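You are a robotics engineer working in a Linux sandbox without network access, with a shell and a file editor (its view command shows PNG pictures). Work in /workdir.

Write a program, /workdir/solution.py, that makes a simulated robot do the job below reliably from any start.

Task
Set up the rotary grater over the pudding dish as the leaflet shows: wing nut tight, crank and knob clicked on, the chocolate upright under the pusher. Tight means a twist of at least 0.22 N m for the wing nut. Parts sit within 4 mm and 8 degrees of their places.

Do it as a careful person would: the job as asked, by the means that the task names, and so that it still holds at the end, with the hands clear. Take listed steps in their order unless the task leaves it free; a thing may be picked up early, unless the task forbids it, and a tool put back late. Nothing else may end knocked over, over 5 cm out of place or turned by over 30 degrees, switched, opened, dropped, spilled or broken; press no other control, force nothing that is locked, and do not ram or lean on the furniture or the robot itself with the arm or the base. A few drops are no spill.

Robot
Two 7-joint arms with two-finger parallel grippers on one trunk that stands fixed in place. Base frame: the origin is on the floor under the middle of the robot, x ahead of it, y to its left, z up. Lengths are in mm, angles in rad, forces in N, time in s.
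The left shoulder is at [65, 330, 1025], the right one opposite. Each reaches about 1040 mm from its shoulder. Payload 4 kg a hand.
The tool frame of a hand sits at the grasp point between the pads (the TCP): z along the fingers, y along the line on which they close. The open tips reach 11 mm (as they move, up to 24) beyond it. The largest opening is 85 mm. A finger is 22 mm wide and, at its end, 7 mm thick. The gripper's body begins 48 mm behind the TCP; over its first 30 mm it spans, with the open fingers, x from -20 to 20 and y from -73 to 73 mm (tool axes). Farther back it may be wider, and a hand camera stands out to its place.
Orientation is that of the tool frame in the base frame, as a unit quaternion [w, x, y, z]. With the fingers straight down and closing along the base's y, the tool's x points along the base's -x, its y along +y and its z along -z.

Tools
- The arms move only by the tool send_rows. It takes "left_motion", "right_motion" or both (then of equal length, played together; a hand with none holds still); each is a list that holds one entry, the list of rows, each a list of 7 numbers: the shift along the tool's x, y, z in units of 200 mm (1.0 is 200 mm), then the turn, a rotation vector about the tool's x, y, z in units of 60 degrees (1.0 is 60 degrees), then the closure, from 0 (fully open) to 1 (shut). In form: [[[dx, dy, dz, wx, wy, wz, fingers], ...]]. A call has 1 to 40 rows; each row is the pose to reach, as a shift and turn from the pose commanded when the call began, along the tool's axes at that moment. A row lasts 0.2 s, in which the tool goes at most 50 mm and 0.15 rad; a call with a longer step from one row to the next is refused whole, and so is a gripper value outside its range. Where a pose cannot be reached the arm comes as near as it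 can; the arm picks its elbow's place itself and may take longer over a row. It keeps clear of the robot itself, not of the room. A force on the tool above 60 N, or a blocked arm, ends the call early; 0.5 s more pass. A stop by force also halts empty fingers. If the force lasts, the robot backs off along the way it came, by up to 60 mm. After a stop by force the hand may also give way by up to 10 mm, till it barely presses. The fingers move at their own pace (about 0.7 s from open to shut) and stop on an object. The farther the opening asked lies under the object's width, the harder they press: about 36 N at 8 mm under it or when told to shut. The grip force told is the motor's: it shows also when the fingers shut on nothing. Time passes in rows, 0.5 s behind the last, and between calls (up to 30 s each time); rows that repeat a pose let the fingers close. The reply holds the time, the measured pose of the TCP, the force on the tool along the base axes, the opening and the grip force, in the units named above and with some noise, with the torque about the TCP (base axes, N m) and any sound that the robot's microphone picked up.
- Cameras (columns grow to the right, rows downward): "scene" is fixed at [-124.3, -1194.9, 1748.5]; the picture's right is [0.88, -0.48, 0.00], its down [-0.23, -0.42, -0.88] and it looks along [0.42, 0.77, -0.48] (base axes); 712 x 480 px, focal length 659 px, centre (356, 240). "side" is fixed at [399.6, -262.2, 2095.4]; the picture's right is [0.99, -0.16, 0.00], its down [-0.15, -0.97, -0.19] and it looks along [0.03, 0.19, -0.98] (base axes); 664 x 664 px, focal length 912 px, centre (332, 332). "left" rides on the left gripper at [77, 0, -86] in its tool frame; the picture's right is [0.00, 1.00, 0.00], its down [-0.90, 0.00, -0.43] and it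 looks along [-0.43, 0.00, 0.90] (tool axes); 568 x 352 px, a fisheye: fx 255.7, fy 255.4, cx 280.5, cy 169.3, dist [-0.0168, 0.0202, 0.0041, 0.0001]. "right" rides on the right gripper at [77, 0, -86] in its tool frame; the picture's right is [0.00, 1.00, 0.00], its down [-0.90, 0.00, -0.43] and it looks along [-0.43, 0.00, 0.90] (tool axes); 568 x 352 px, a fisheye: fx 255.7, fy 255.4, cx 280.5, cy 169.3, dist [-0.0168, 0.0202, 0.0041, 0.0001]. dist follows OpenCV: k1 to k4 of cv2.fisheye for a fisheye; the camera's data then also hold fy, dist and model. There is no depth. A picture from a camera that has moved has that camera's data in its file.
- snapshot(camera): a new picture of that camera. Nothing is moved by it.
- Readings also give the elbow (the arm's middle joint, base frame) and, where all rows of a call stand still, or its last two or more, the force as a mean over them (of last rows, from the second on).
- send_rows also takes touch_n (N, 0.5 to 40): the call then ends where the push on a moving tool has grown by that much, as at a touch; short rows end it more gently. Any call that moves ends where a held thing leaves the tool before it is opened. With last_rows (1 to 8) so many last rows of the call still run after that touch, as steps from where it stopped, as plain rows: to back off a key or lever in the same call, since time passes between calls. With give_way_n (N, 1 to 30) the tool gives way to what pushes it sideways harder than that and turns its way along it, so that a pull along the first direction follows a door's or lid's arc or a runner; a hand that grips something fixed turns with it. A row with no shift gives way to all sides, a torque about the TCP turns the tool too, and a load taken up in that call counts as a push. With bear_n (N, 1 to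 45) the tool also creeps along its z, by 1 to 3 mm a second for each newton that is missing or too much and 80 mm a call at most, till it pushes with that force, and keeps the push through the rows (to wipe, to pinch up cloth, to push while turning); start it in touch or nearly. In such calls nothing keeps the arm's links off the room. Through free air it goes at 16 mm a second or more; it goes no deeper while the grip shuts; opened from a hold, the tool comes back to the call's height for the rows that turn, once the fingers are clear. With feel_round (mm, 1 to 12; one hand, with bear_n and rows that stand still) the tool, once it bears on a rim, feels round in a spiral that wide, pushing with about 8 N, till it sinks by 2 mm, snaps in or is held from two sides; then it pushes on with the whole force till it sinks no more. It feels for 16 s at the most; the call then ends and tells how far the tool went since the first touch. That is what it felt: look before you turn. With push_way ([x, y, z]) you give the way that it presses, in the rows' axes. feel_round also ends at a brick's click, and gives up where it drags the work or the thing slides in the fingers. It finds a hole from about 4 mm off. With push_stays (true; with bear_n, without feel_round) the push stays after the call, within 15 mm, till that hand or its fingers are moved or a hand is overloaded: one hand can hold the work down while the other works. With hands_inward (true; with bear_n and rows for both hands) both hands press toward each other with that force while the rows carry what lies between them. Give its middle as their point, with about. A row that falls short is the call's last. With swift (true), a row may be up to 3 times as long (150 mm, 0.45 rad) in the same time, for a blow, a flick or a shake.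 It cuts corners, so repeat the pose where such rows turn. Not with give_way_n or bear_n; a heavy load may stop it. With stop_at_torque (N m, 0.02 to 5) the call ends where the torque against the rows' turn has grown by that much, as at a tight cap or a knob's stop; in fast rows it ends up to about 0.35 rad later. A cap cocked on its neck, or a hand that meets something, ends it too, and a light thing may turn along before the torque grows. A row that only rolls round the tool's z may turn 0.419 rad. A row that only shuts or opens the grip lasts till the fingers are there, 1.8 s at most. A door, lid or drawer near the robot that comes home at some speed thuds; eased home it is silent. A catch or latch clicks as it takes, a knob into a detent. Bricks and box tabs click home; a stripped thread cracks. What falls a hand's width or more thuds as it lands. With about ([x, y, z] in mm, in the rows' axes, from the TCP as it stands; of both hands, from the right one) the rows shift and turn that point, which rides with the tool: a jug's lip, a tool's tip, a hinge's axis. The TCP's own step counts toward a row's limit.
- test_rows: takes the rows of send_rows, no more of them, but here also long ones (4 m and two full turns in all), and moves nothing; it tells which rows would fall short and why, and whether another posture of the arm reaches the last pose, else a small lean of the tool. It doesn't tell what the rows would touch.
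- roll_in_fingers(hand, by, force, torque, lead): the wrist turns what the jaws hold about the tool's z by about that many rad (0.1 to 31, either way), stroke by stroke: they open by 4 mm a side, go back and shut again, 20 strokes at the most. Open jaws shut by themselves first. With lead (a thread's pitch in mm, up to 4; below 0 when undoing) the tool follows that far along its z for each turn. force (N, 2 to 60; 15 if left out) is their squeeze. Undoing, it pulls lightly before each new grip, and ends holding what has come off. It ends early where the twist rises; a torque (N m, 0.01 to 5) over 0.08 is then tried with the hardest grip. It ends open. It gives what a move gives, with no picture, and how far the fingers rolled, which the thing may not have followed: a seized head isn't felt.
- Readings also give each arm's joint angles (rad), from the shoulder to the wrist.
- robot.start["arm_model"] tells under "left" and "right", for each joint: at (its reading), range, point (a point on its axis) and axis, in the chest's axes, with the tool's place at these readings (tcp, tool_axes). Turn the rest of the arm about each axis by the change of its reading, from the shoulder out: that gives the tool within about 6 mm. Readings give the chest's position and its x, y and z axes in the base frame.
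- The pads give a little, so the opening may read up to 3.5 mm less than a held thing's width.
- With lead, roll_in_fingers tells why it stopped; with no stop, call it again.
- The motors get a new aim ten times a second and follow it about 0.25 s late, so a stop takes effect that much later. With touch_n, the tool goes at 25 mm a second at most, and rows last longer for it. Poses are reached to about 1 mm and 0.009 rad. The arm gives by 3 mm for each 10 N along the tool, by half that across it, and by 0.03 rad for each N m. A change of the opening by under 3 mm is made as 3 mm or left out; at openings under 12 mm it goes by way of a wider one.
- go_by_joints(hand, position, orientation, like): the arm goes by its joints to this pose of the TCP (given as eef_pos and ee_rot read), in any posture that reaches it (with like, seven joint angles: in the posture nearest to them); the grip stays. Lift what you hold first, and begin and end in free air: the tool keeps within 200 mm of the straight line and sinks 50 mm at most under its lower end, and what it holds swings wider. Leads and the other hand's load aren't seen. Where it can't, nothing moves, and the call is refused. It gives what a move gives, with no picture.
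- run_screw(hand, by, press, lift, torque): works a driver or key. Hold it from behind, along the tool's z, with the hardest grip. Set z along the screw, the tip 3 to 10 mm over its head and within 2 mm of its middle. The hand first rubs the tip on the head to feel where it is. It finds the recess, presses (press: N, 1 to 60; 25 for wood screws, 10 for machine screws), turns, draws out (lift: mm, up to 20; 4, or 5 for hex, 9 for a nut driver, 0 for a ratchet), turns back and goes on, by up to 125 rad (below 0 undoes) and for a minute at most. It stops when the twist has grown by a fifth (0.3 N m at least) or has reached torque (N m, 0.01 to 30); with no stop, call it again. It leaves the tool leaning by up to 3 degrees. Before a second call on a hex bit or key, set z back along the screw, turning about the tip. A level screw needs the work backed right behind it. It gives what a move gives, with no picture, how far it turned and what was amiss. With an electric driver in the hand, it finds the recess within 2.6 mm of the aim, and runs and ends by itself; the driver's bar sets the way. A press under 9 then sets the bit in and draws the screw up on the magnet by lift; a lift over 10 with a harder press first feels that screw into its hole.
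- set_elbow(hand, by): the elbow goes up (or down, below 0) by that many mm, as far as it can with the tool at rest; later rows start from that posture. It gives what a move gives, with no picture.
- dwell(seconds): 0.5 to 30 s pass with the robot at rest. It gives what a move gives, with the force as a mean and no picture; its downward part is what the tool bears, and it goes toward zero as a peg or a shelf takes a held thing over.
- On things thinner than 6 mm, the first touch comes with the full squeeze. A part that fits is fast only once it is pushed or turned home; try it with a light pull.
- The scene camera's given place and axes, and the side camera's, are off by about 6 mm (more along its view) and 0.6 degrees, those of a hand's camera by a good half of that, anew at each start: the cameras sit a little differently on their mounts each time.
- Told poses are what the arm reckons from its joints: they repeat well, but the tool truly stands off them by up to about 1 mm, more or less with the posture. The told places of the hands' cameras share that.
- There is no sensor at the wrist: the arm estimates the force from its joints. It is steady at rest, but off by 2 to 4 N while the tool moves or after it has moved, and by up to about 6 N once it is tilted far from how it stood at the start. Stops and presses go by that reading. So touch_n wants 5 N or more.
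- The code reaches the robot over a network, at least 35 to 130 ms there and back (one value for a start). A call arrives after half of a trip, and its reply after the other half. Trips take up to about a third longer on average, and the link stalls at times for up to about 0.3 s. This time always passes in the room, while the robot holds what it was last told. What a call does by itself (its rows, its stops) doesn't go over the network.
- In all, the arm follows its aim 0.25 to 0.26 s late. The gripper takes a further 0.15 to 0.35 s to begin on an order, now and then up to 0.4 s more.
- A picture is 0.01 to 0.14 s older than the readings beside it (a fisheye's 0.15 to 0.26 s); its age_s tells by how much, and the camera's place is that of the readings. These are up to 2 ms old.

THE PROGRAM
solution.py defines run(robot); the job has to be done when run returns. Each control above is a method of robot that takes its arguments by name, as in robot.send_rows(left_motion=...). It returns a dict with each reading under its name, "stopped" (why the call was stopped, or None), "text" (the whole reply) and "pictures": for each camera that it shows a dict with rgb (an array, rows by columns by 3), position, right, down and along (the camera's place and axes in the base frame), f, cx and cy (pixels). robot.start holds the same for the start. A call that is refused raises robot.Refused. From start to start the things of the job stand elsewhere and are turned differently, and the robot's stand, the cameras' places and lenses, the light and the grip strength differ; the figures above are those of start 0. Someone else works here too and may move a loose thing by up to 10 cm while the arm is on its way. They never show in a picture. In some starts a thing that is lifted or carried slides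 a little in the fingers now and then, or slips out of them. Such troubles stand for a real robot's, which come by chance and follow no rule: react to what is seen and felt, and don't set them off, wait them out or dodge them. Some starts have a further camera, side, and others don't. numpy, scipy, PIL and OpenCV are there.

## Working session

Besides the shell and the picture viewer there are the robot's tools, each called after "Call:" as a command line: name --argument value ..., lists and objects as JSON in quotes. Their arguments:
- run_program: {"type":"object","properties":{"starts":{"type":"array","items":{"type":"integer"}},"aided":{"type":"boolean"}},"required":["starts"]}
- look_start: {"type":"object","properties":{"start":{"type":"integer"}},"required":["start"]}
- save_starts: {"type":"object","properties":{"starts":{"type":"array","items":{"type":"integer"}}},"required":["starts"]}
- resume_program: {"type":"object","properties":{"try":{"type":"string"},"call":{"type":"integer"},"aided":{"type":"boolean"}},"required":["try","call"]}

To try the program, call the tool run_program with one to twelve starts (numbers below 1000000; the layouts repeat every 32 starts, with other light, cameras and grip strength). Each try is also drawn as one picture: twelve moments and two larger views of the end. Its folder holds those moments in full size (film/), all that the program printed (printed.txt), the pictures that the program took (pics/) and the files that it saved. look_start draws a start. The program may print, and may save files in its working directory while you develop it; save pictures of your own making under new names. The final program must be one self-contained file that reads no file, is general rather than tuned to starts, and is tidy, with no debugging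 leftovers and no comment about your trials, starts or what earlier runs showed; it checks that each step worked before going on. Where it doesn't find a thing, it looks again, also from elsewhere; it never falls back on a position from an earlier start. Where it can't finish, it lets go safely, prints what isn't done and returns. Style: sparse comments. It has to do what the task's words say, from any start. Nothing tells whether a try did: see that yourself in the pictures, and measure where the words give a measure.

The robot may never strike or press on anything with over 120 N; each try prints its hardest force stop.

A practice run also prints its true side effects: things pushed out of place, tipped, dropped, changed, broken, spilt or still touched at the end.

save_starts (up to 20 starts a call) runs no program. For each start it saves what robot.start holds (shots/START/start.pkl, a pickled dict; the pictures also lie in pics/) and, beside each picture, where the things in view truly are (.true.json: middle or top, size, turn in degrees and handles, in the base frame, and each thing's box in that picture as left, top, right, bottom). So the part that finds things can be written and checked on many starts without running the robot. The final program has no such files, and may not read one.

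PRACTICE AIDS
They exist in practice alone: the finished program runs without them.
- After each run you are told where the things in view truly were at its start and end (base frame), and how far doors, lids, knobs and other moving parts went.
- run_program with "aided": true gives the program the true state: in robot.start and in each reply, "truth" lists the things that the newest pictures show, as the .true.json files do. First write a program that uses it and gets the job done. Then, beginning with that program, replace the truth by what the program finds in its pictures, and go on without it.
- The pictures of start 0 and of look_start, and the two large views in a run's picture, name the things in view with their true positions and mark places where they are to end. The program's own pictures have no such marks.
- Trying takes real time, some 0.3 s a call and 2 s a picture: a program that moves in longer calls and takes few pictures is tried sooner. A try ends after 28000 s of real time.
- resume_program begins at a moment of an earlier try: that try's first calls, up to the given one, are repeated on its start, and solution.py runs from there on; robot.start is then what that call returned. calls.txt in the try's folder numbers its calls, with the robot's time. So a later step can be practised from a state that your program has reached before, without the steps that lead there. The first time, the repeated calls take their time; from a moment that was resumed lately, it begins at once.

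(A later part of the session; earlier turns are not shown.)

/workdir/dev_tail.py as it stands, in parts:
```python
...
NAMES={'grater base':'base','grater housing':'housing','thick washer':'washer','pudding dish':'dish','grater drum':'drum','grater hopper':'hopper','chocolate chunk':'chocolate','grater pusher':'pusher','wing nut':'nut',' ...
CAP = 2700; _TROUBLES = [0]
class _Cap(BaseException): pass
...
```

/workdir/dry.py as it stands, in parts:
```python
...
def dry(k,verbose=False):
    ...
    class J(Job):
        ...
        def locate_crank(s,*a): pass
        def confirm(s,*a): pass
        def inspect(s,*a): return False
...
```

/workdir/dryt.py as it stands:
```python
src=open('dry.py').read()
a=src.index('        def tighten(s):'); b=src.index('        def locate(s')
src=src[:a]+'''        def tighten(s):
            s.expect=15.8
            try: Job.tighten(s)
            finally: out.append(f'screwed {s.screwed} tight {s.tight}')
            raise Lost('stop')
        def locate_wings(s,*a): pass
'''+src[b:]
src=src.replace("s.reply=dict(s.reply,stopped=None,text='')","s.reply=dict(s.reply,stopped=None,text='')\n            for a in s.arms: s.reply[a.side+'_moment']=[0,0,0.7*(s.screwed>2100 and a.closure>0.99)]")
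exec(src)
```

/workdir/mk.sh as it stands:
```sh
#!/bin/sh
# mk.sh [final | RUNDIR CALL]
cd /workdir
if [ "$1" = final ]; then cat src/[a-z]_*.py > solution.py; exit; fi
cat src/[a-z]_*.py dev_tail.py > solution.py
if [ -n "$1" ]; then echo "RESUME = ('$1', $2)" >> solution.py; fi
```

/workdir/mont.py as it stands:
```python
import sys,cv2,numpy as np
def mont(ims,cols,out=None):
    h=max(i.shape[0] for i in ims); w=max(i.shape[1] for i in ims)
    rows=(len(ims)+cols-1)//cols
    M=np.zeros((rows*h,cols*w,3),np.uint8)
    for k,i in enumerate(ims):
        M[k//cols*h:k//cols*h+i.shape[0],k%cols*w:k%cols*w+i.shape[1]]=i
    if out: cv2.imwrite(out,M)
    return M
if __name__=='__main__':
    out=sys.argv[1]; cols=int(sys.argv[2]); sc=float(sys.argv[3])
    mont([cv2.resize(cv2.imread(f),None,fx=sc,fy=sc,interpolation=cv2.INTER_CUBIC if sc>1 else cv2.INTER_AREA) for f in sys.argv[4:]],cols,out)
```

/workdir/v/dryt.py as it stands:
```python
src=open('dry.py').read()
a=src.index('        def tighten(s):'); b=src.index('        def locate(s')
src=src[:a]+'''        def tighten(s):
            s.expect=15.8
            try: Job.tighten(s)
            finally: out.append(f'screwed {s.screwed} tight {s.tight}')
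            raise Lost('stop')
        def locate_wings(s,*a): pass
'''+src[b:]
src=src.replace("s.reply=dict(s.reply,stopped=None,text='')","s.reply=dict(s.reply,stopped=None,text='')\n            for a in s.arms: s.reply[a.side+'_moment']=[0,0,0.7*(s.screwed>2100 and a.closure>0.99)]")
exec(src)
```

```bash
cd /workdir && sed -i 's/^        def confirm(s,\*a): pass/        def confirm(s,*a): pass\n        def check_landing(s,*a): pass/' dry.py && sed -i 's/^CAP = 2700/CAP = 4200/' dev_tail.py && ./mk.sh && (timeout 300 ./py dry.py 30 2>&1 | cut -c1-300 & timeout 500 ./py dryt.py 1 2>&1 | tail -20 | cut -c1-250; wait)
```

```text
== 1 15s 181 **LAY hopper r c5 w42 lean 0/0 up[0. 0. 1.]** | houL | wasL | nutL | screwed 2327.6 tight True | LOST stop []
== 30 22s 255 houL | wasR | nutR | tightR45 | disL | druL | craR | knoR | hopL | choL | pusL []
```

```bash
cd /workdir && grep -n -i "knob" runs/036_start30/trace.txt | cut -c1-220 | head -50; echo; grep -n -i "knob" runs/036_start24/trace.txt | cut -c1-220 | head -50
```

```text
37:[43 165s]       missing {'washer', 'knob', 'nut', 'chocolate'}
39:[43 174s]       missing {'washer', 'knob', 'nut', 'chocolate'}
40:[43 174s]    recognise  chocolate knob washer nut
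42:[43 188s]       found knob [434.3 337.8 911.4] [1.  0.1 0.1] err [ 1.3  1.8 -0.6] tilt 86 yaw 142.0
618:[504 2324s]   next_move knob
619:[504 2325s]   next_move -> <knob right c17 w24 lean 18/20 cam -0.3 n8 to [508.4  14.5 955.3]> True
620:[504 2325s]   seat <knob right c17 w24 lean 18/20 cam -0.3 n8 to [508.4  14.5 955.3]>
621:[504 2325s]    take <knob right c17 w24 lean 18/20 cam -0.3 n8 to [508.4  14.5 955.3]>
631:[515 2363s]     locate knob M(0.85,65.0) True moved [-0.8 -0.6 -0. ] 0.6deg err [ 0.5  1.2 -0.6] tilt 86 yaw 142.0
644:[527 2404s]    back_drum <knob right c17 w24 lean 18/20 cam -0.3 n8 to [508.4  14.5 955.3]>
651:[533 2428s]    aim <knob right c17 w24 lean 18/20 cam -0.3 n8 to [508.4  14.5 955.3]> 
652:[535 2434s]     locate_in_hand knob M(0.52,64.0) 0.52 moved [-0.  -0.   0.1] 0.5deg err [0.1 0.9 0.3] tilt 90 yaw 174.0
660:[538 2452s]    aim <knob right c17 w24 lean 18/20 cam -0.3 n8 to [508.4  14.5 955.3]> 
661:[540 2455s]     locate_in_hand knob M(0.53,61.0) 0.53 moved [-0.  -0.1  0.1] 0.4deg err [0.4 0.3 0.4] tilt 89 yaw 174.0
669:[543 2464s]    aim <knob right c17 w24 lean 18/20 cam -0.3 n8 to [508.4  14.5 955.3]> 
670:[545 2467s]     locate_in_hand knob M(0.52,63.0) 0.44 moved [-0.  -0.  -0.1] 0.2deg err [-0.   0.3  0.4] tilt 89 yaw 173.0
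678:[548 2476s]    aim <knob right c17 w24 lean 18/20 cam -0.3 n8 to [508.4  14.5 955.3]> 
679:[550 2479s]     locate_in_hand knob M(0.57,61.0) 0.51 moved [ 0.  -0.  -0.2] 0.3deg err [-0.4  0.2 -0.1] tilt 88 yaw 173.0
689:[555 2488s]    lay_anew knob  
690:[555 2492s]    lay_anew -> <knob right c14 w24 lean 20/18 cam -0.3 n6 to [ 389.7 -114.8  910.4]>
691:[555 2492s]    set_down <knob right c14 w24 lean 20/18 cam -0.3 n6 to [ 389.7 -114.8  910.4]>
700:[565 2505s]     locate_in_hand knob M(0.59,61.0) 0.53 moved [-0.   0.2  0.3] 0.4deg err [0.2 0.5 0.4] tilt 86 yaw -180.0
709:[574 2515s]     locate knob M(0.85,69.0) True moved [-3.1  0.2 -0. ] 3.9deg err [-0.7  0.9  0.4] tilt 86 yaw -179.0
710:[574 2515s]   !! seat Trouble("the knob doesn't go in")
713:[574 2515s]   next_move knob
714:[574 2518s]   next_move -> <knob right c11 w24 lean 18/35 cam 0.3 n6 to [494.7  15.1 957. ]> True
715:[574 2518s]   seat <knob right c11 w24 lean 18/35 cam 0.3 n6 to [494.7  15.1 957. ]>
716:[574 2518s]    take <knob right c11 w24 lean 18/35 cam 0.3 n6 to [494.7  15.1 957. ]>
723:[582 2527s]     locate knob M(0.94,72.0) True moved [-0.   0.2 -0. ] 0.5deg err [-0.7  1.1  0.4] tilt 86 yaw -179.0
734:[592 2536s]    back_drum <knob right c11 w24 lean 18/35 cam 0.3 n6 to [494.7  15.1 957. ]>
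741:[598 2546s]    aim <knob right c11 w24 lean 18/35 cam 0.3 n6 to [494.7  15.1 957. ]> 
742:[600 2549s]     locate_in_hand knob M(0.92,92.0) 0.92 moved [-0.2 -0.3 -0.6] 1.1deg err [-0.7  0.9 -0.5] tilt 88 yaw 175.0
768:[615 2575s]     sits knob M(0.93,62.0)  moved [ 0.4 -1.4  0.5] 0.7deg err [-0.8  2.4 -0.7] tilt 90 yaw 178.0
888:[715 2676s]     sits knob M(0.85,29.0)  moved [0.7 0.5 1. ] 0.3deg err [-0.9  0.8 -0.7] tilt 90 yaw 178.0

38:[44 175s]       missing {'chocolate', 'washer', 'knob', 'nut'}
40:[44 180s]       missing {'chocolate', 'washer', 'knob', 'nut'}
41:[44 180s]    recognise  chocolate knob washer nut
43:[44 189s]       found knob [600.3 198.3 911.4] [1.  0.1 0.1] err [ 0.3  0.2 -0.6] tilt 86 yaw -73.0
841:[685 2510s]   next_move knob
842:[685 2513s]    make_way knob
843:[685 2516s]    lay_anew knob 
844:[685 2526s]    lay_anew -> <knob left c18 w24 lean 8/8 cam 0.1 n10 to [447.7 -52.8 910.4]>
845:[685 2526s]   next_move -> <knob left c18 w24 lean 8/8 cam 0.1 n10 to [447.7 -52.8 910.4]> False
846:[685 2526s]   set_down <knob left c18 w24 lean 8/8 cam 0.1 n10 to [447.7 -52.8 910.4]>
847:[685 2526s]    take <knob left c18 w24 lean 8/8 cam 0.1 n10 to [447.7 -52.8 910.4]>
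856:[695 2544s]     locate knob M(0.82,68.0) True moved [-1.2 -1.5 -0. ] 0.3deg err [-0.9 -1.3 -0.6] tilt 86 yaw -73.0
871:[711 2560s]    locate_in_hand knob M(0.84,59.0) 0.84 moved [-0.5  0.7 -0. ] 0.8deg err [-0.   1.7 -0.3] tilt 85 yaw 173.0
880:[720 2567s]    locate knob M(0.72,61.0) True moved [ 0.5 -0.  -0. ] 0.5deg err [ 0.4  1.3 -0.6] tilt 85 yaw 172.0
882:[720 2567s]   next_move knob
883:[720 2573s]   next_move -> <knob right c5 w24 lean 18/20 cam 0.3 n4 to [560.2  -2.3 955.3]> True
884:[720 2573s]   seat <knob right c5 w24 lean 18/20 cam 0.3 n4 to [560.2  -2.3 955.3]>
885:[720 2573s]    take <knob right c5 w24 lean 18/20 cam 0.3 n4 to [560.2  -2.3 955.3]>
892:[728 2581s]     locate knob M(0.92,69.0) True moved [ 0.1  0.2 -0. ] 0.1deg err [ 0.5  1.5 -0.6] tilt 85 yaw 172.0
901:[736 2588s]    back_drum <knob right c5 w24 lean 18/20 cam 0.3 n4 to [560.2  -2.3 955.3]>
908:[742 2598s]    aim <knob right c5 w24 lean 18/20 cam 0.3 n4 to [560.2  -2.3 955.3]> 
909:[744 2600s]     locate_in_hand knob M(0.77,84.0) 0.77 moved [ 0.  -0.  -0.6] 1.4deg err [ 0.3  1.4 -1.2] tilt 89 yaw 178.0
943:[763 2636s]     sits knob M(0.89,42.0)  moved [ 0.7 -0.7 -0.2] 1.2deg err [-0.5  1.9 -0.7] tilt 90 yaw 179.0
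```

```bash
cd /workdir && sed -n 631,690p runs/036_start30/trace.txt | cut -c1-230; sed -n 741,768p runs/036_start30/trace.txt | cut -c1-230
```

```text
[515 2363s]     locate knob M(0.85,65.0) True moved [-0.8 -0.6 -0. ] 0.6deg err [ 0.5  1.2 -0.6] tilt 86 yaw 142.0
[516 2366s]       . send r [425.7 320.1 964.8] F [-2.   0.1 -0.8] Mz 0.05 op 37.1 {'touch_n': 12} 
[517 2368s]       . send r [424.9 320.8 929.4] F [-0.9  0.   0. ] Mz 0.01 op 37.1 {'touch_n': 10} 
[518 2371s]       . send r [424.8 320.9 929.6] F [-0.8 -0.1  0. ] Mz 0.01 op 24.3  
[519 2375s]       . send r [424.9 320.7 955. ] F [-0.1  0.4 -1. ] Mz 0.07 op 24.3  
[520 2377s]      . go_b r [426.1 320.9 969.3] F [ 0.8  0.3 -1.7] Mz -0.05 op 24.3  
[521 2382s]      . go_b r [400.6 250.7 970.5] F [-1.4 -0.1 -1.6] Mz -0.1 op 24.3  
[522 2386s]      . go_b r [390.5 183.1 970.3] F [-0.6  1.3  0.3] Mz 0.07 op 24.3  
[523 2389s]      . go_b r [396.8 118.5 990.9] F [ 0.8 -1.2 -1.6] Mz 0.21 op 24.3  
[524 2392s]      . go_b r [ 418.1   56.7 1071.8] F [-0.9  0.2 -0.6] Mz 0.04 op 24.3  
[525 2396s]      . go_b r [ 453.4   -1.3 1091.7] F [-0.4  0.  -1.5] Mz 0.05 op 24.3  
[526 2400s]      . go_b r [ 505.8  -57.  1092.3] F [-1.6 -0.3 -0.8] Mz 0.12 op 24.3  
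[527 2404s]      . go_b r [505.8 -58.  971.8] F [-0.8  0.8 -1.6] Mz 0.12 op 24.3  
[527 2404s]    back_drum <knob right c17 w24 lean 18/20 cam -0.3 n8 to [508.4  14.5 955.3]>
[528 2406s]       . send l [ 149.9  300.1 1149.8] F [-0.5  1.1  0.8] Mz -0.14 op 36.5  
[529 2409s]       . go_b l [ 337.2  221.7 1163.3] F [0.1 0.9 0.1] Mz -0.05 op 36.5  
[530 2412s]       . go_b l [ 512.6  123.7 1078.1] F [-0.5  1.   1.2] Mz -0.08 op 36.5  
[531 2418s]       . send l [ 512.4  123.7 1018.6] F [-0.3  1.1  3.2] Mz -0.03 op 36.5 {'touch_n': 12} 
[532 2425s]       . send l [ 512.1  113.1 1018.6] F [-0.5  1.8  1.6] Mz -0.15 op 36.5 {'touch_n': 5} stopped in row 15 (left hand): the force on the tool changed by as much as was asked; the commanded pose now lies on the row's li
[533 2428s]       . send l [ 512.5  114.3 1018.7] F [-0.5  0.8  1.6] Mz -0.13 op 36.5  
[533 2428s]    aim <knob right c17 w24 lean 18/20 cam -0.3 n8 to [508.4  14.5 955.3]> 
[535 2434s]     locate_in_hand knob M(0.52,64.0) 0.52 moved [-0.  -0.   0.1] 0.5deg err [0.1 0.9 0.3] tilt 90 yaw 174.0
[535 2434s]     locate_assembly base M(0.80,29.286391835043744)  moved [-0.3  0.5 -0. ] 0.2deg err [-0.2  1.3  0.4] tilt 0 yaw -92.0
[535 2434s]     locate_crank 13.35 swing -5.5 err [-2.3  0.7 -0.2] tilt 90 yaw -5.0
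[535 2434s]    insert right  
[536 2441s]       . send r [500.4 -52.7 972.5] F [-0.7  0.3 -1.3] Mz 0.18 op 24.3 {'touch_n': 10} 
[537 2448s]       . send r [500.8 -42.4 972.3] F [-0.6 -1.3 -0.7] Mz 0.05 op 24.3 {'touch_n': 7} stopped in row 11 (right hand): the force on the tool changed by as much as was asked; the commanded pose now lies on the row's line,
[538 2452s]       . send r [500.  -56.1 972.6] F [-1.8  0.8 -2.3] Mz 0.0 op 24.3  
[538 2452s]    insert -> False
[538 2452s]    aim <knob right c17 w24 lean 18/20 cam -0.3 n8 to [508.4  14.5 955.3]> 
[540 2455s]     locate_in_hand knob M(0.53,61.0) 0.53 moved [-0.  -0.1  0.1] 0.4deg err [0.4 0.3 0.4] tilt 89 yaw 174.0
[540 2456s]     locate_assembly base M(0.86,40.292833995796315)  moved [ 0.2 -0.3 -0. ] 0.0deg err [-0.1  1.   0.4] tilt 0 yaw -92.0
[540 2456s]     locate_crank 17.39 swing -8.5 err [-3.4 -0.6 -0. ] tilt 90 yaw -17.0
[540 2456s]    insert right  1.50
[541 2460s]       . send r [497.7 -52.5 972.5] F [-1.   0.3 -2.4] Mz 0.05 op 24.3 {'touch_n': 10} 
[542 2462s]       . send r [497.9 -42.2 970.9] F [ 0.  -0.1 -1.7] Mz 0.1 op 24.3 {'touch_n': 7} stopped in row 11 (right hand): the force on the tool changed by as much as was asked; the commanded pose now lies on the row's line, 
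[543 2464s]       . send r [497.6 -55.9 971.8] F [-0.1  1.4 -2.1] Mz 0.16 op 24.3  
[543 2464s]    insert -> False
[543 2464s]    aim <knob right c17 w24 lean 18/20 cam -0.3 n8 to [508.4  14.5 955.3]> 
[545 2467s]     locate_in_hand knob M(0.52,63.0) 0.44 moved [-0.  -0.  -0.1] 0.2deg err [-0.   0.3  0.4] tilt 89 yaw 173.0
[545 2467s]     locate_assembly base M(0.84,34.659528183523804)  moved [-0.1 -0.3 -0. ] 0.1deg err [-0.2  0.7  0.4] tilt 0 yaw -92.0
[545 2468s]     locate_crank 18.95 swing -13.8 err [-4.7 -0.8  0.4] tilt 90 yaw -170.0
[545 2468s]    insert right  -1.50
[546 2471s]       . send r [492.3 -52.5 975.2] F [-0.2  0.5 -2.6] Mz -0.02 op 24.3 {'touch_n': 10} 
[547 2474s]       . send r [493.3 -41.7 974.7] F [-0.2 -2.1 -2.8] Mz 0.03 op 24.3 {'touch_n': 7} stopped in row 11 (right hand): the force on the tool changed by as much as was asked; the commanded pose now lies on the row's line,
[548 2476s]       . send r [492.1 -55.9 975.4] F [ 0.3  0.9 -2.4] Mz 0.22 op 24.3  
[548 2476s]    insert -> False
[548 2476s]    aim <knob right c17 w24 lean 18/20 cam -0.3 n8 to [508.4  14.5 955.3]> 
[550 2479s]     locate_in_hand knob M(0.57,61.0) 0.51 moved [ 0.  -0.  -0.2] 0.3deg err [-0.4  0.2 -0.1] tilt 88 yaw 173.0
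[550 2479s]     locate_assembly base M(0.84,33.87428575377887)  moved [0.1 0.2 0. ] 0.2deg err [-0.1  0.8  0.4] tilt 0 yaw -92.0
[550 2479s]     locate_crank 19.81 swing -14.8 err [-5.3 -0.7  0.5] tilt 90 yaw -171.0
[550 2479s]    insert right  
[551 2481s]       . send r [491.8 -52.9 973.6] F [-0.8  0.6 -2.2] Mz 0.06 op 24.3 {'touch_n': 10} 
[552 2484s]       . send r [492.2 -41.7 973.6] F [-1.4 -1.9 -2. ] Mz 0.02 op 24.3 {'touch_n': 7} stopped in row 12 (right hand): the force on the tool changed by as much as was asked; the commanded pose now lies on the row's line,
[553 2485s]       . send r [491.6 -56.3 974.2] F [-0.9  0.9 -1.8] Mz -0.1 op 24.3  
[553 2485s]    insert -> False
[554 2486s]      . send l [ 512.8  124.5 1018.7] F [-0.2 -1.4  1.4] Mz -0.1 op 36.5  
[555 2488s]      . send l [ 513.8  149.2 1043.5] F [ 0.4 -1.2  0.4] Mz -0.04 op 36.5 {'touch_n': 15} 
[555 2488s]    lay_anew knob  
[555 2492s]    lay_anew -> <knob right c14 w24 lean 20/18 cam -0.3 n6 to [ 389.7 -114.8  910.4]>
[598 2546s]    aim <knob right c11 w24 lean 18/35 cam 0.3 n6 to [494.7  15.1 957. ]> 
[600 2549s]     locate_in_hand knob M(0.92,92.0) 0.92 moved [-0.2 -0.3 -0.6] 1.1deg err [-0.7  0.9 -0.5] tilt 88 yaw 175.0
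[600 2549s]     locate_assembly base M(0.54,100.76416846103072)  moved [ 0.6  1.1 -0. ] 0.2deg err [0.5 2.  0.4] tilt 0 yaw -92.0
[600 2549s]     locate_crank 40.32 swing -3.3 err [ 0.3  1.3 -0.3] tilt 90 yaw -178.0
[600 2549s]    insert right  
[601 2551s]       . send r [508.1 -52.5 972.5] F [-1.2  0.  -0.5] Mz -0.02 op 24.8 {'touch_n': 10} 
[602 2556s]       . send r [509.5 -23.9 971.9] F [-1.4 -0.5 -1.2] Mz 0.0 op 24.8 {'touch_n': 7} stopped in row 25 (right hand): the force on the tool changed by as much as was asked; the commanded pose now lies on the row's line, 
[602 2556s]    insert -> True
[602 2556s]    click_on right 
[603 2558s]       . send l [ 511.8  113.8 1018.6] F [-0.5  5.   2.1] Mz 0.1 op 36.5  
[603 2558s]       . send r [509.8 -23.7 971.9] F [-1.9 -4.9 -0.6] Mz 0.04 op 24.8  
[604 2560s]       . send l [ 511.7  113.7 1018.7] F [-0.1  9.   2.5] Mz 0.08 op 36.5  
[604 2560s]       . send r [510.3 -22.9 972.2] F [-3.  -9.1  0.4] Mz 0.1 op 24.8  
[605 2562s]       . send l [ 511.7  113.7 1018.7] F [-0.5 13.3  2.5] Mz -0.02 op 36.5  heard: snap
[605 2562s]       . send r [510.2 -22.  971.6] F [ -3.6 -12.8  -0.1] Mz 0.37 op 24.8  heard: snap
[606 2563s]       . send l [ 511.9  113.8 1018.6] F [0.3 7.3 1.7] Mz 0.01 op 36.5  
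[606 2563s]       . send r [510.2 -22.3 971.3] F [-1.8 -4.3 -1.1] Mz 0.25 op 24.8  
[607 2565s]       . send l [ 511.7  113.9 1018.5] F [0.8 4.1 1.8] Mz 0.02 op 36.5  
[607 2565s]       . send r [509.8 -22.3 971.4] F [-0.9 -2.  -2.8] Mz 0.21 op 24.8  
[607 2565s]    click_on -> True
[608 2567s]      . send l [ 512.3  122.  1018.5] F [-0.1  0.6  0.8] Mz 0.0 op 36.5  
[609 2569s]      . send l [ 513.   146.8 1043.5] F [-0.7 -1.1  0.6] Mz -0.16 op 36.5 {'touch_n': 15} 
[610 2570s]      . send r [512.4 -22.3 971.4] F [-3.4 -1.6 -1.9] Mz 0.09 op 24.8 {'touch_n': 10} 
[610 2570s]    let_go right
[611 2572s]       . send r [512.7 -21.3 971.2] F [-2.   0.6 -2.4] Mz -0.07 op 28.0  
[612 2572s]       . send r [512.8 -21.4 971.3] F [-1.8  0.7 -2.4] Mz -0.06 op 34.7  
[613 2573s]       . send r [ 521.2  -33.9 1004. ] F [-0.1 -0.7 -1.3] Mz -0.07 op 34.7 {'touch_n': 15} 
[615 2575s]     sits knob M(0.93,62.0)  moved [ 0.4 -1.4  0.5] 0.7deg err [-0.8  2.4 -0.7] tilt 90 yaw 178.0
```

```bash
cd /workdir && cat src/c_parts.py && cat src/j_watch.py
```

```text
# ---------------------------------------------------------------- the parts (mm; each goes into its place along its -z)

COUNTER = 900
PLATE = 18
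PIN = 52.2
POST, STUD, RECESS = shift(29.7, 16, PLATE), shift(29.7, -42.2, PLATE), shift(-37.2, 15.3, PLATE)
AXLE = shift(z=89.5) @ turn(EY, 90)
DOWN = turn(EY, 180)


def base_fittings():
    stud = lathe((2.9, -1), (2.9, 22.6), (2, 24.6), n=12)
    return box(22, 22, -1, 35).at(POST) + stud.at(STUD) + rim(24.8, 0, 32).at(RECESS)


def housing_mesh():
    barrel = lathe((25.4, 27), (25.4, -28.1), (28.2, -28.1), (28.2, 33.1), (6.1, 33.1), (6.1, 27), n=32).at(AXLE)
    outer, inner = rect(40.4, 35.2), rect(33.7, 29)
    neck = loft((outer, 108), (outer, 129.7), (inner, 129.7), (inner, 113))
    tab = box(27.3, 60.3, 0, 6.5).at(shift(y=-41.8)) + rim(3.7, 6.5, 12).at(shift(y=-58.2))
    return box(32.4, 32.2, 0, 63.5) + barrel + neck + tab


def nut_mesh():
    outline = np.array([[7.4, 4], [15, 6], [17, 8], [17, 16.7], [15, 18.7], [11, 18.7], [9, 16.7], [7.4, 11.3]])
    wing = loft((outline, -1.7), (outline, 1.7)).at(turn(EX, 90))
    return lathe((3.1, 0), (8, 0), (8, 11.3), (3.1, 11.3), (3.1, 0), n=16) + wing + wing.at(turn(EZ, 180))


def crank_mesh():
    hub = lathe((12.4, 0), (12.4, 17.3), (11, 19.8))
    return hub + box(60, 15.7, 0, 6.9, 6).at(shift(30)) + lathe((4, 6), (4, 30), n=12).at(shift(PIN))


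def hopper_mesh():
    outer, skirt, inner = rect(47.1, 42.1), rect(42.8, 37.8), rect(33.7, 28.5)
    return loft((inner, 10), (skirt, 10), (skirt, 0), (outer, 0), (outer, 40.3), (inner, 40.3), (inner, 10))


MESH = {
    "base": box(180, 124, 1.8, PLATE, 14) + base_fittings(),
    "housing": housing_mesh(),
    "washer": lathe((3.45, 0), (10.8, 0), (10.8, 7.8), (3.45, 7.8), (3.45, 0)),
    "nut": nut_mesh(),
    "dish": lathe((23.2, 0), (24.3, 9.9), (28.55, 21.7), (28.65, 36.6), (26.7, 36.6), (26.7, 30.4), n=32),
    "drum": lathe((4.55, 0), (4.55, 22.8), (20, 22.8), (22.7, 25.6), (22.7, 78.3), (26.2, 78.3), (26.2, 96), (18.7, 96), (18.7, 50), n=32),
    "rest": box(48, 48, 0, 13),
    "crank": crank_mesh(),
    "knob": lathe((4.6, 12), (4.6, 0), (10.5, 0), (10.5, 22.5), (12.25, 29.4), (10.75, 34.7)),
    "hopper": hopper_mesh(),
    "chocolate": box(22.4, 22.4, 0, 30),
    "pusher": box(31.1, 26.2, 0, 36) + lathe((7, 35), (7, 42.6), (12.6, 42.6), (12.7, 53), (9.2, 56)),
}


def surface_points(mesh, spacing=4):
    points = []
    for a, b, c in mesh.tris:
        n = int(max(np.linalg.norm(b - a), np.linalg.norm(c - a)) / spacing * 1.5) + 1
        i, j = np.triu_indices(n + 1)
        points.append(a + np.outer(i, b - a) / n + np.outer(n - j, c - a) / n)
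    points = np.concatenate(points)
    return points[np.unique(np.round(points / spacing), axis=0, return_index=True)[1]]


CLOUD = {name: surface_points(mesh) for name, mesh in MESH.items()}
CENTRE = {name: P.mean(0) * ((1, 1, 1) if name in ("housing", "crank") else EZ) for name, P in CLOUD.items()}
CENTRE["washer"], CENTRE["chocolate"] = 3.9 * EZ, 15 * EZ
RADIUS = {name: np.linalg.norm(P - CENTRE[name], axis=1).max() for name, P in CLOUD.items()}


def spins(n):
    return [turn(EZ, 360 * k / n) for k in range(n)]


SPINS = {name: spins(n) for name, n in dict(housing=1, washer=24, nut=2, dish=24, drum=24, crank=1, knob=24,
                                            hopper=2, chocolate=4, pusher=2).items()}
ALIKE = SPINS | {name: SPINS[name] + [T @ shift(z=height) @ DOWN for T in SPINS[name]]
                 for name, height in (("washer", 7.8), ("chocolate", 30))}


@cache
def rests(name):
    """The poses in which a part can lie on a flat top, with its centre above the origin; the usual one first."""
    faces = ConvexHull(MESH[name].tris.reshape(-1, 3)).equations
    heights = -(faces[:, :3] @ CENTRE[name] + faces[:, 3])
    feet = CENTRE[name] + heights[:, None] * faces[:, :3]
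    stable = (feet @ faces[:, :3].T + faces[:, 3]).max(1) < 0.1
    found = [(EX, 29)] if name == "drum" else [(-EZ, CENTRE[name][2])]
    for down, height in zip(faces[stable, :3], heights[stable]) if name in ALIKE else ():
        if all(angle(down, S[:3, :3] @ d) > 14 or abs(height - h) > 2.5 for d, h in found for S in ALIKE[name]):
            found.append((down, height))
    return [shift(z=h) @ pose(R=Rotation.align_vectors([-EZ], [d])[0].as_matrix()) @ pose(-CENTRE[name]) for d, h in found]


def cloud(at):
    return np.concatenate([np.zeros((1, 3))] + [apply(T, CLOUD[name]) for name, T in at.items()])


def scene(at):
    meshes = [MESH[name].at(T) for name, T in at.items()]
    return sum(meshes[1:], meshes[0])


# ---------------------------------------------------------------- the hand (tool frame)

EYE = shift(76.7, 0, -86) @ turn(EY, -25.5) @ turn(EZ, 90)


def tip_reach(opening):
    return 11 + 0.945 * (np.sqrt(57.1 ** 2 - (opening / 2 - 4.9) ** 2) - 43)


@cache
def hand_boxes(opening):
    """(low corner, high corner) of the boxes that enclose the hand, the fingers first."""
    tip, y = tip_reach(opening), opening / 2
    knuckle, knee = 62 + 0.15 * opening, 62 + 0.3 * opening
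    side = [((-11, y, tip - 38), (11, y + 7.5, tip)),
            ((-16, y, tip - 52), (16, y + 31, tip - 38)),
            ((-20, y / 2, -50), (20, (y + 31 + knuckle) / 2, tip - 52)),
            ((-20, 0, -knee - 8), (20, knuckle, -50))]
    mirrored = [((a[0], -b[1], a[2]), (b[0], -a[1], b[2])) for a, b in side]
    body = [((-20, -40, -100), (20, 40, -48)), ((-39, -25, -310), (39, 25, -100)), ((-25, -39, -310), (25, 39, -100)),
            ((-56, -17, -123), (-30, 17, -81)), ((60, -17, -118), (101, 17, -79)), ((38, -46, -163), (83, 46, -139))]
    return np.array([b for pair in zip(side, mirrored) for b in pair] + body, float)


def hand_screen(opening):
    """Triangles of what the hand hides from its own camera."""
    boxes = hand_boxes(opening)[:9] + np.array([[-1.2], [1.2]])
    return np.concatenate([box(*(b - a)[:2], a[2], b[2]).at(shift(*(a + b)[:2] / 2)).tris for a, b in boxes])


def finger_mesh():
    """The edges of the fully open fingers that the hand's camera shows best."""
    a, b, c, d = vec(11, 49.04, 7.06), vec(11, 44.16, 6.5), vec(11, 41.11, 6.88), vec(-11, 42.82, 10.46)
    e, f, g = vec(-11, 42.75, -29), vec(11, 44.11, -27.09), vec(11, 49.77, -27.17)
    spans = [(a, c, 0.12, 0.88)] * 4 + [(c, d, 0.12, 0.85), (f, g, 0.1, 0.9)] * 2 + [(d, e, 0.1, 0.6), (b, f, 0.05, 0.9), (a, g, 0.03, 0.25)]
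    edges = np.array([[p + s0 * (q - p), p + s1 * (q - p)] for p, q, s0, s1 in spans])
    edges = np.r_[edges, edges * vec(1, -1, 1)]
    return Mesh(np.zeros((0, 3, 3)), edges, np.tile([EX, -EX], (len(edges), 1, 1)))


def hand_clearance(T, opening, points):
    """Distance of the nearest point from the hand at T; the fingers may come 3 mm nearer than the rest."""
    P = apply(inv(T), points)
    P = P[(np.abs(P[:, 0] - 22) < 95) & (np.abs(P[:, 1]) < 100) & (P[:, 2] < 40)].astype(np.float32)
    if not len(P):
        return 15
    boxes = hand_boxes(opening).astype(np.float32)
    out = np.maximum(boxes[:, :1] - P, P - boxes[:, 1:])
    free = np.sqrt((np.maximum(out, 0) ** 2).sum(2).min(1))
    return min(15, np.where(free > 0, free + 3 * (np.arange(len(free)) < 2), -5).min())


@cache
def hand_corners(opening):
    boxes = hand_boxes(opening)
    return np.stack([boxes[:, k, range(3)] for k in np.ndindex(2, 2, 2)], 1)


# ---------------------------------------------------------------- keeping track of the things

SURVEY = ((60, 100, -60), (200, 110, -45), (200, 270, 0), (190, 420, 45), (50, 420, 90), (50, 270, 30))
LEFT_SURVEY = ((60, 400, 30), (170, 440, -45), (110, 250, 0))
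LARGE, SMALL = ("base", "housing", "drum", "dish", "hopper", "crank", "pusher"), ("chocolate", "knob", "washer", "nut")
NEAR_ALIKE = {"knob": shift(z=35) @ DOWN, "hopper": turn(EZ, 90), "pusher": turn(EZ, 90)}
IN_FINGERS, SLIPPED = vec(0.7, 0.3, 0.7, 0.5, 1.5, 0.5), vec(1.5, 0.4, 1.5, 1, 3, 1)
SEATED = vec(1.5, 1.5, 1.5, 3, 3, 3)


class Watch(Cell):
    def __init__(self, robot):
        super().__init__(robot)
        self.missing, self.ruled_out = set(LARGE + SMALL), defaultdict(list)
        self.oriented = False

    def assembly(self):
        return {name: T for name, T in self.at.items() if name not in self.loose and name != "rest"}

    def aloft(self, name):
        return centre(name, self.at[name])[2] > COUNTER + 100

    def known(self):
        gone = self.missing | (set(self.assembly()) if "base" in self.missing else set())
        return {name: T for name, T in self.at.items() if name not in gone}

    def put(self, name, T):
        """Note a thing's new pose; what is mounted on the base goes with it."""
        if name == "base" and name in self.at:
            change = T @ inv(self.at[name])
            self.at.update({part: change @ A for part, A in self.assembly().items()})
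        self.at[name] = T
        self.missing.discard(name)

    def calibrate(self, arm, views):
        for attempt in range(4):
            mount = camera_mount([view.pic for view in views]) if views else None
            if mount is not None:
                return self.remount(arm, views, mount)
            views += self.survey(arm, [(120, 400 - 90 * attempt, 40 * attempt)])
        raise Trouble(f"the {arm.side} camera doesn't show its fingers")

    def remount(self, arm, views, mount):
        arm.mount = mount
        for view in views:
            view.mount = mount

    def get_bearings(self):
        """Find the counter, tune the hands' cameras and find the parts."""
        self.corner = find_hob([arm.view(self.reply) for arm in self.arms])
        if self.corner is None:
            self.corner = find_hob([View(self.robot.snapshot(camera="scene")["pictures"]["scene"], screen=np.zeros((0, 3, 3)))])
        if self.corner is None:
            raise Trouble("the counter isn't in sight")
        self.room, seen = kitchen(self.corner), {}
        for arm, stops in ((self.left, LEFT_SURVEY), (self.right, SURVEY)):
            seen[arm] = self.survey(arm, stops)
            self.calibrate(arm, seen[arm])
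        views = seen[self.left] + seen[self.right]
        self.recognise(views, LARGE)
        for arm in (self.right, self.left, self.right) if self.at else ():
            self.remount(arm, seen[arm], camera_lean(seen[arm], self.at))
            for name, T in self.at.items():
                self.at[name] = refit(views, name, T, self.at).pose
        doubtful, self.oriented = self.recognise(views, LARGE) + self.recognise(views, SMALL), True
        self.confirm_finds(doubtful)

    def recognise(self, views, names, any_way=False):
        """Search the pictures for those of these things that are missing; gives the doubtful finds."""
        names, doubtful = [name for name in names if name in self.missing], []
        if not names or not views:
            return doubtful
        masked = {name: T for name, T in self.known().items() if name != "base" or not any_way}
        scan = Scan(views, self.corner + (-60, -60), self.corner + (330, 540), masked)
        for name in names:
            ways = [(k, 0) for k in range(len(rests(name)) if any_way or name == "knob" else 1)]
            ways += [(k, PLATE) for k, _ in ways if any_way and name != "base"]
            match = search(scan, views, name, self.known(), ways, self.ruled_out[name])
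            if match.share > 0.5:
                self.put(name, self.right_way_round(views, match.pose) if name == "base" else match.pose)
                doubtful += [name] * int(match.share < 0.62 or any_way)
                if name == "drum" and not any_way:
                    self.at["rest"] = shift(*apply(match.pose, (0, 0, 51))[:2], COUNTER) @ turn(EZ, heading(match.pose[:3, 2]))
        return doubtful

    def right_way_round(self, views, T):
        """The base's plate looks the same from both ends; what stands on it tells them apart."""
        mounted = [MESH[name].at(inv(self.at["base"]) @ A) for name, A in self.assembly().items() if name != "base"]
        fittings, hiding = sum(mounted, base_fittings()), screens(views, "base", T, self.known())
        T = max((T @ S for S in spins(2)), key=lambda A: fit(views, fittings, A, ON_COUNTER / 5, None, hiding, FINE).share)
        return refit(views, "base", T, self.known()).pose

    def confirm_finds(self, names):
        for name in names:
            views = self.look_closely(centre(name, self.at[name]))
            if views and not self.locate(views[0], name):
                self.ruled_out[name].append(self.at[name])

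    def find_missing(self):
        """Look for the missing things round where they were, then all over the counter."""
        spots = [centre(name, self.at[name])[:2] - self.corner for name in self.missing & set(self.at)]
        near = [(*np.clip(p + (0, 45 * np.sign(yaw)), 0, (260, 480)), yaw) for p in spots for yaw in (-70, 0, 70)]
        arm = self.left if near and self.parked(self.right) else self.right
        rounds = [(arm, near), (self.other(arm), near), (self.right, SURVEY), (self.left, [(x, y, -yaw) for x, y, yaw in SURVEY])]
        views = []
        for arm, stops in rounds:
            if self.missing and stops:
                views = self.survey(arm, stops) + views[:6]
                for any_way in (False, True, True):
                    self.confirm_finds(self.recognise(views, LARGE + SMALL, any_way))
        self.ruled_out.clear()

    def locate(self, view, name):
        """Take a loose part's pose anew from a close picture; false if it isn't there."""
        T = self.at[name]
        match = polish([view], name, refit([view], name, T, self.at, reaches=WIDE), self.at)
        if name in NEAR_ALIKE and (name != "knob" or abs(T[2, 2]) < 0.5):
            rival = moved(resting(name, match.pose @ NEAR_ALIKE[name]), PLATE * EZ * (centre(name, T)[2] > COUNTER + PLATE + 9))
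            match = max(match, polish([view], name, refit([view], name, rival, self.at), self.at), key=share)
        if match.share < (0.5 if right_colour([view], name, match.pose, self.at) else 0.75):
            self.missing.add(name)
            return False
        self.put(name, match.pose)
        return True

    def locate_assembly(self, view, focus):
        """Take the pose of the base and all on it anew, going most by what is near the focus."""
        base = self.at["base"]
        parts = {name: inv(base) @ T for name, T in self.assembly().items()}
        firm = scene({name: T for name, T in parts.items() if name not in ("crank", "knob", "chocolate", "pusher")})
        hiding = [[view.screen] + [apply(T, MESH[name].tris) for name, T in self.at.items() if name not in parts or name == "crank"]]
        level = shift(*base[:2, 3], COUNTER) @ turn(EZ, heading(base[:3, 0]))
        match = fit([view], firm, level, vec(4, 4, 0.15, 0.03, 0.03, 1.5), pose(focus), hiding, WIDE, 60)
        if match.share > 0.4:
            self.put("base", match.pose)
        elif match.share < 0.22 and match.length > 25:
            self.missing.add("base")
            raise Trouble("the base isn't where it was")

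    def locate_in_hand(self, view, arm):
        """Take the held part's pose in the fingers anew; it may have slid down or turned between the pads."""
        name, T = arm.holds, arm.T
        mesh, hiding = MESH[name], screens([view], name, T @ arm.held, self.at)
        pads = T @ shift(z=tip_reach(arm.opening) - 8)
        match = fit([view], mesh, T @ arm.held, IN_FINGERS, pads, hiding, FINE)
        if match.share < 0.68:
            down = unit(-T[2, :3] * vec(1, 0, 1) + 0.01 * EZ)
            slides = [d * down for d in (0, 4, 8, 12, 17)] + [-4 * down, 4 * np.cross(EY, down), -4 * np.cross(EY, down)]
            best = 0.1
            for slide, turned, twisted in product(slides, (0, -8, 8, -18, 18), (0, -8, 8) if name == "knob" else (0,)):
                start = pads @ nudge(np.r_[slide, twisted, turned, 0]) @ inv(pads) @ T @ arm.held
                slipped = fit([view], mesh, start, SLIPPED, pads, hiding, WIDE[2:])
                far, swung = gap(inv(pads) @ slipped.pose @ inv(T @ arm.held) @ pads, np.eye(4))
                gain = slipped.share - match.share - min(0.015 * far + 0.01 * swung, 0.2)
                if gain > best and slipped.share > 0.5:
                    best, found = gain, slipped
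            if best > 0.1:
                # depth shows only in the part's size, so a small change of it counts for nothing
                sight = unit(centre(name, self.at[name]) - view.T[:3, 3])
                deeper, doubt = (centre(name, found.pose) - centre(name, self.at[name])) @ sight, 45 / RADIUS[name]
                match = found._replace(pose=moved(found.pose, -np.clip(deeper, -doubt, doubt) * sight))
        if match.share > 0.4:
            arm.held, self.at[name] = inv(T) @ match.pose, match.pose
        return match.share

    def locate_crank(self, view):
        """Take the crank's swing anew, from where its bare pin stands out from what lies behind it."""
        plumb, eye = self.at["housing"] @ SEATS["crank"].pose, view.T[:3, 3]
        hiding = np.concatenate(screens([view], "crank", self.at["crank"], self.at)[0] + [lathe((12.4, 0), (12.4, 19)).at(plumb).tris])

        def contrast(T):
            axis = apply(T, [(PIN, 0, z) for z in range(9, 29)])
            P = axis[:, None] + np.arange(-6.25, 6.3, 0.5)[:, None] * unit(np.cross(T[:3, 2], axis[0] - eye))
            uv = view.project(P)
            seen = view.shows(uv).all(1) & ~hidden(P[:, 0], hiding, eye) & ~hidden(P[:, -1], hiding, eye)
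            colour = (view.sample(view.channels, uv) * vec(0.3, 1, 1))[seen].sum(0) / (seen.sum() + 2)
            left, right = (np.linalg.norm(side.mean(0) - colour[5:-5].mean(0)) for side in (colour[:5], colour[-5:]))
            return np.sqrt(left * right)

        self.at["crank"] = max((plumb @ turn(EZ, swung) for swung in np.arange(-30, 30.1, 0.25)), key=contrast)
        return contrast(self.at["crank"])

    def locate_chocolate(self, views):
        """Take the chocolate's place along the drum anew and give its offset; in the dark chute only its hue shows it."""
        hopper = refit(views[:1], "hopper", self.at["hopper"], self.at, SEATED, WIDE[1:]).pose
        H, xs = moved(self.at["housing"], (hopper - self.at["hopper"])[:3, 3] * (1, 1, 0)), np.arange(-20, 20.1, 0.25)
        P = apply(H, plane(xs, np.arange(-8, 8.1, 0.5), SEATS["pusher"].pose[2, 3]))
        P = P[:, ~hidden(P[len(xs) // 2], apply(hopper, MESH["hopper"].tris), views[0].T[:3, 3])]
        if not P.size:
            return 0
        light, red, yellow = np.mean([view.sample(view.channels, view.project(P)) for view in views], (0, 2)).T
        hue = (red - 0.6 * yellow) / np.maximum(light, np.median(light[np.abs(xs) < 6]) + 1e-3)
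        offsets = np.arange(-5.75, 5.8, 0.25)
        inside = 11.2 - np.abs(xs - offsets[:, None])
        offset = offsets[(inside * np.exp(-0.5 * inside ** 2) @ hue).argmax()]
        self.at["chocolate"] = H @ shift(offset, 0, SEATS["pusher"].pose[2, 3] - 30)
        return offset

    def locate_wings(self, view):
        """Take the wing nut's turn anew, if the picture clearly shows another."""
        T, play = self.at["nut"], vec(0.4, 0.4, 1, 0.5, 0.5, 6)
        matches = [refit([view], "nut", T @ turn(EZ, turned), self.at, play) for turned in range(0, 180, 12)]
        if max(matches, key=share).share > max(matches[0].share + 0.15, 0.5):
            self.at["nut"] = max(matches, key=share).pose

    def watch(self, view):
        """Notice if a thing in the picture has been moved."""
        for name in self.loose - self.missing - {arm.holds for arm in self.arms} | {"base"}:
            T = self.at[name]
            if np.linalg.norm(centre(name, T) - view.T[:3, 3]) < 330 and not self.aloft(name):
                match = refit([view], name, T, self.at, reaches=WIDE)
                if match.length > 1.5 * RADIUS[name] + 10 and match.share < 0.2:
                    self.missing.add(name)
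```

```bash
cd /workdir && for f in runs/03[3-6]_start*/trace.txt; do grep -h "locate_crank" $f | sed "s|^.*locate_crank|$(echo $f | cut -d/ -f2)|" ; done | cut -c1-100 | awk '{print}' | sort -k2 -n | head -70; cat dev.py | head -50
```

```text
036_start25 4.73 swing -28.5 err [-19.8  -1.4   2.6] tilt 90 yaw -1.0
036_start25 7.49 swing 10.0 err [-4.8 -1.1  0. ] tilt 90 yaw -2.0
036_start30 13.35 swing -5.5 err [-2.3  0.7 -0.2] tilt 90 yaw -5.0
036_start25 15.14 swing 5.0 err [-7.1 -1.3 -1.2] tilt 90 yaw -3.0
036_start30 17.39 swing -8.5 err [-3.4 -0.6 -0. ] tilt 90 yaw -17.0
036_start25 18.51 swing -11.8 err [-7.1 -0.4  0.2] tilt 90 yaw -6.0
036_start30 18.95 swing -13.8 err [-4.7 -0.8  0.4] tilt 90 yaw -170.0
036_start30 19.81 swing -14.8 err [-5.3 -0.7  0.5] tilt 90 yaw -171.0
035_start18 34.61 swing -1.8 err [-0.6  1.8  0.7] tilt 91 yaw 151.0
035_start10 37.05 swing 1.0 err [-0.7  0.6  0.7] tilt 91 yaw 49.0
035_start14 38.01 swing 0.5 err [0.2 2.  0.7] tilt 91 yaw 45.0
035_start17 38.59 swing 2.2 err [0.1 1.7 0.7] tilt 91 yaw 26.0
035_start4 39.18 swing -0.2 err [0.7 1.  0.7] tilt 90 yaw 151.0
036_start24 39.51 swing -0.0 err [-0.3  0.8  0.7] tilt 90 yaw -168.0
035_start8 39.59 swing -3.5 err [-0.4  1.8  0.8] tilt 91 yaw 168.0
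036_start30 40.32 swing -3.3 err [ 0.3  1.3 -0.3] tilt 90 yaw -178.0
035_start1 41.37 swing 3.5 err [-0.6  2.4  0.8] tilt 91 yaw 23.0
035_start7 41.98 swing 4.3 err [-1.   0.2  0.8] tilt 90 yaw 12.0
035_start21 42.28 swing 1.2 err [-2.   0.7  0.7] tilt 90 yaw 36.0
035_start16 42.34 swing 3.0 err [-0.1  1.1  0.7] tilt 91 yaw 12.0
035_start15 42.55 swing -0.3 err [-0.6  1.2  0.7] tilt 90 yaw 100.0
036_start60 43.67 swing -0.3 err [1.5 0.  0.7] tilt 90 yaw -179.0
036_start37 44.85 swing -0.8 err [ 0.3 -0.2  0.7] tilt 90 yaw -172.0
036_start43 45.28 swing -0.7 err [-0.4  0.7 -0.3] tilt 90 yaw -142.0
036_start35 47.23 swing 0.0 err [-0.1 -0.8  0.7] tilt 90 yaw -3.0
036_start32 48.02 swing 4.2 err [ 0.3 -0.  -0.2] tilt 90 yaw 0.0
035_start22 48.14 swing 2.5 err [-0.7  2.5  0.7] tilt 91 yaw 21.0
036_start61 48.87 swing -0.0 err [-1.4 -0.  -0.3] tilt 90 yaw -41.0
036_start25 49.06 swing 16.0 err [0.5 0.4 0.6] tilt 90 yaw -3.0
import glob,pickle,json,sys
for f in sorted(glob.glob('/workdir/src/[a-z]_*.py')): exec(compile(open(f).read(),f,'exec'))
from mont import mont
np.set_printoptions(precision=2,suppress=True,linewidth=160)
def step6(d): return pose(d[:3],rot(np.asarray(d[3:])/57.3))
def overlay(v,items,c=None,w=120,out=360,gam=0.7,screens=()):
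    if c is None: c=v.project(apply(items[0][1],(items[0][0].tris.reshape(-1,3).min(0)+items[0][0].tris.reshape(-1,3).max(0))/2))
    sc=out/w
    M=np.array([[sc,0,out/2-sc*c[0]],[0,sc,out/2-sc*c[1]]])
    im=cv2.warpAffine(np.ascontiguousarray(v.pic['rgb'][...,::-1]),M,(out,out),flags=cv2.INTER_CUBIC)
    im=(255*(im/255.)**gam).astype(np.uint8)
    for m,T in items:
        idx,s,n,o=v.edge_points(m,T,screens,step=max(1,5/sc))
        P=m.edges[idx,0]+s*(m.edges[idx,1]-m.edges[idx,0])
        for q,oo in zip(v.project(apply(T,P))*sc+M[:,2],o):
            cv2.circle(im,(int(q[0]*16),int(q[1]*16)),10,(0,255,0) if oo else (255,255,0),-1,cv2.LINE_AA,4)
    return im
def shapefit(views,build,p0,fixed=(),iters=(6,4,3,2,2,1.5,1.5),mount=None,prior=3.,quiet=False,screens=()):
    """build(p)->(mesh,T); p dict; keys m0..m5 = mount of all views"""
    p=dict(p0); keys=[k for k in p if k not in fixed]
    def setm(p):
        if 'm0' in p:
            for v in views: v.mount=step6([p[f'm{i}'] for i in range(6)])
    for reach in iters:
        setm(p); m,T=build(p); obs=[]
        for v in views:
            idx,s,n,o=v.edge_points(m,T,screens)
            if len(idx)==0: continue
            P=m.edges[idx,0]+s*(m.edges[idx,1]-m.edges[idx,0]); uv=v.project(apply(T,P))
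            d,st=v.find_edges(uv,n,reach); obs.append((v,idx,s,n,uv+d[:,None]*n,st/(st+5)))
        def res(p):
            setm(p); m,T=build(p)
            return np.concatenate([((v.project(apply(T,m.edges[idx,0]+s*(m.edges[idx,1]-m.edges[idx,0])))-q)*n).sum(1) for v,idx,s,n,q,w in obs])
        w0=np.concatenate([o[-1] for o in obs]); r=res(p)
        J=np.stack([(res({**p,k:p[k]+0.01})-r)/0.01 for k in keys],1); dx=np.zeros(len(keys))
        off=np.array([p[k]-p0[k] for k in keys])
        for _ in range(6):
            e=r+J@dx; w=w0/(1+(e/(0.25*reach))**2)**2
            H=J.T@(J*w[:,None])+np.eye(len(keys))*10/prior**2
            dx=-np.linalg.solve(H,J.T@(w*r)+off*10/prior**2)
        for k,d in zip(keys,dx): p[k]+=d
    setm(p)
    if not quiet: print('n',len(r),'med',np.median(abs(e)).round(2),{k:round(float(v),2) for k,v in p.items()})
    return p
def load(run,pref=''):
    run=str(run); d=glob.glob(f'/workdir/runs/{int(run.split(":")[0]):03d}_start{run.split(":")[1] if ":" in run else "*"}')[0]
    if glob.glob(d+'/shots.pkl'): S=pickle.load(open(d+'/shots.pkl','rb'))
    else:
        S=[]
        with open(d+'/log.pkl','rb') as f:
```

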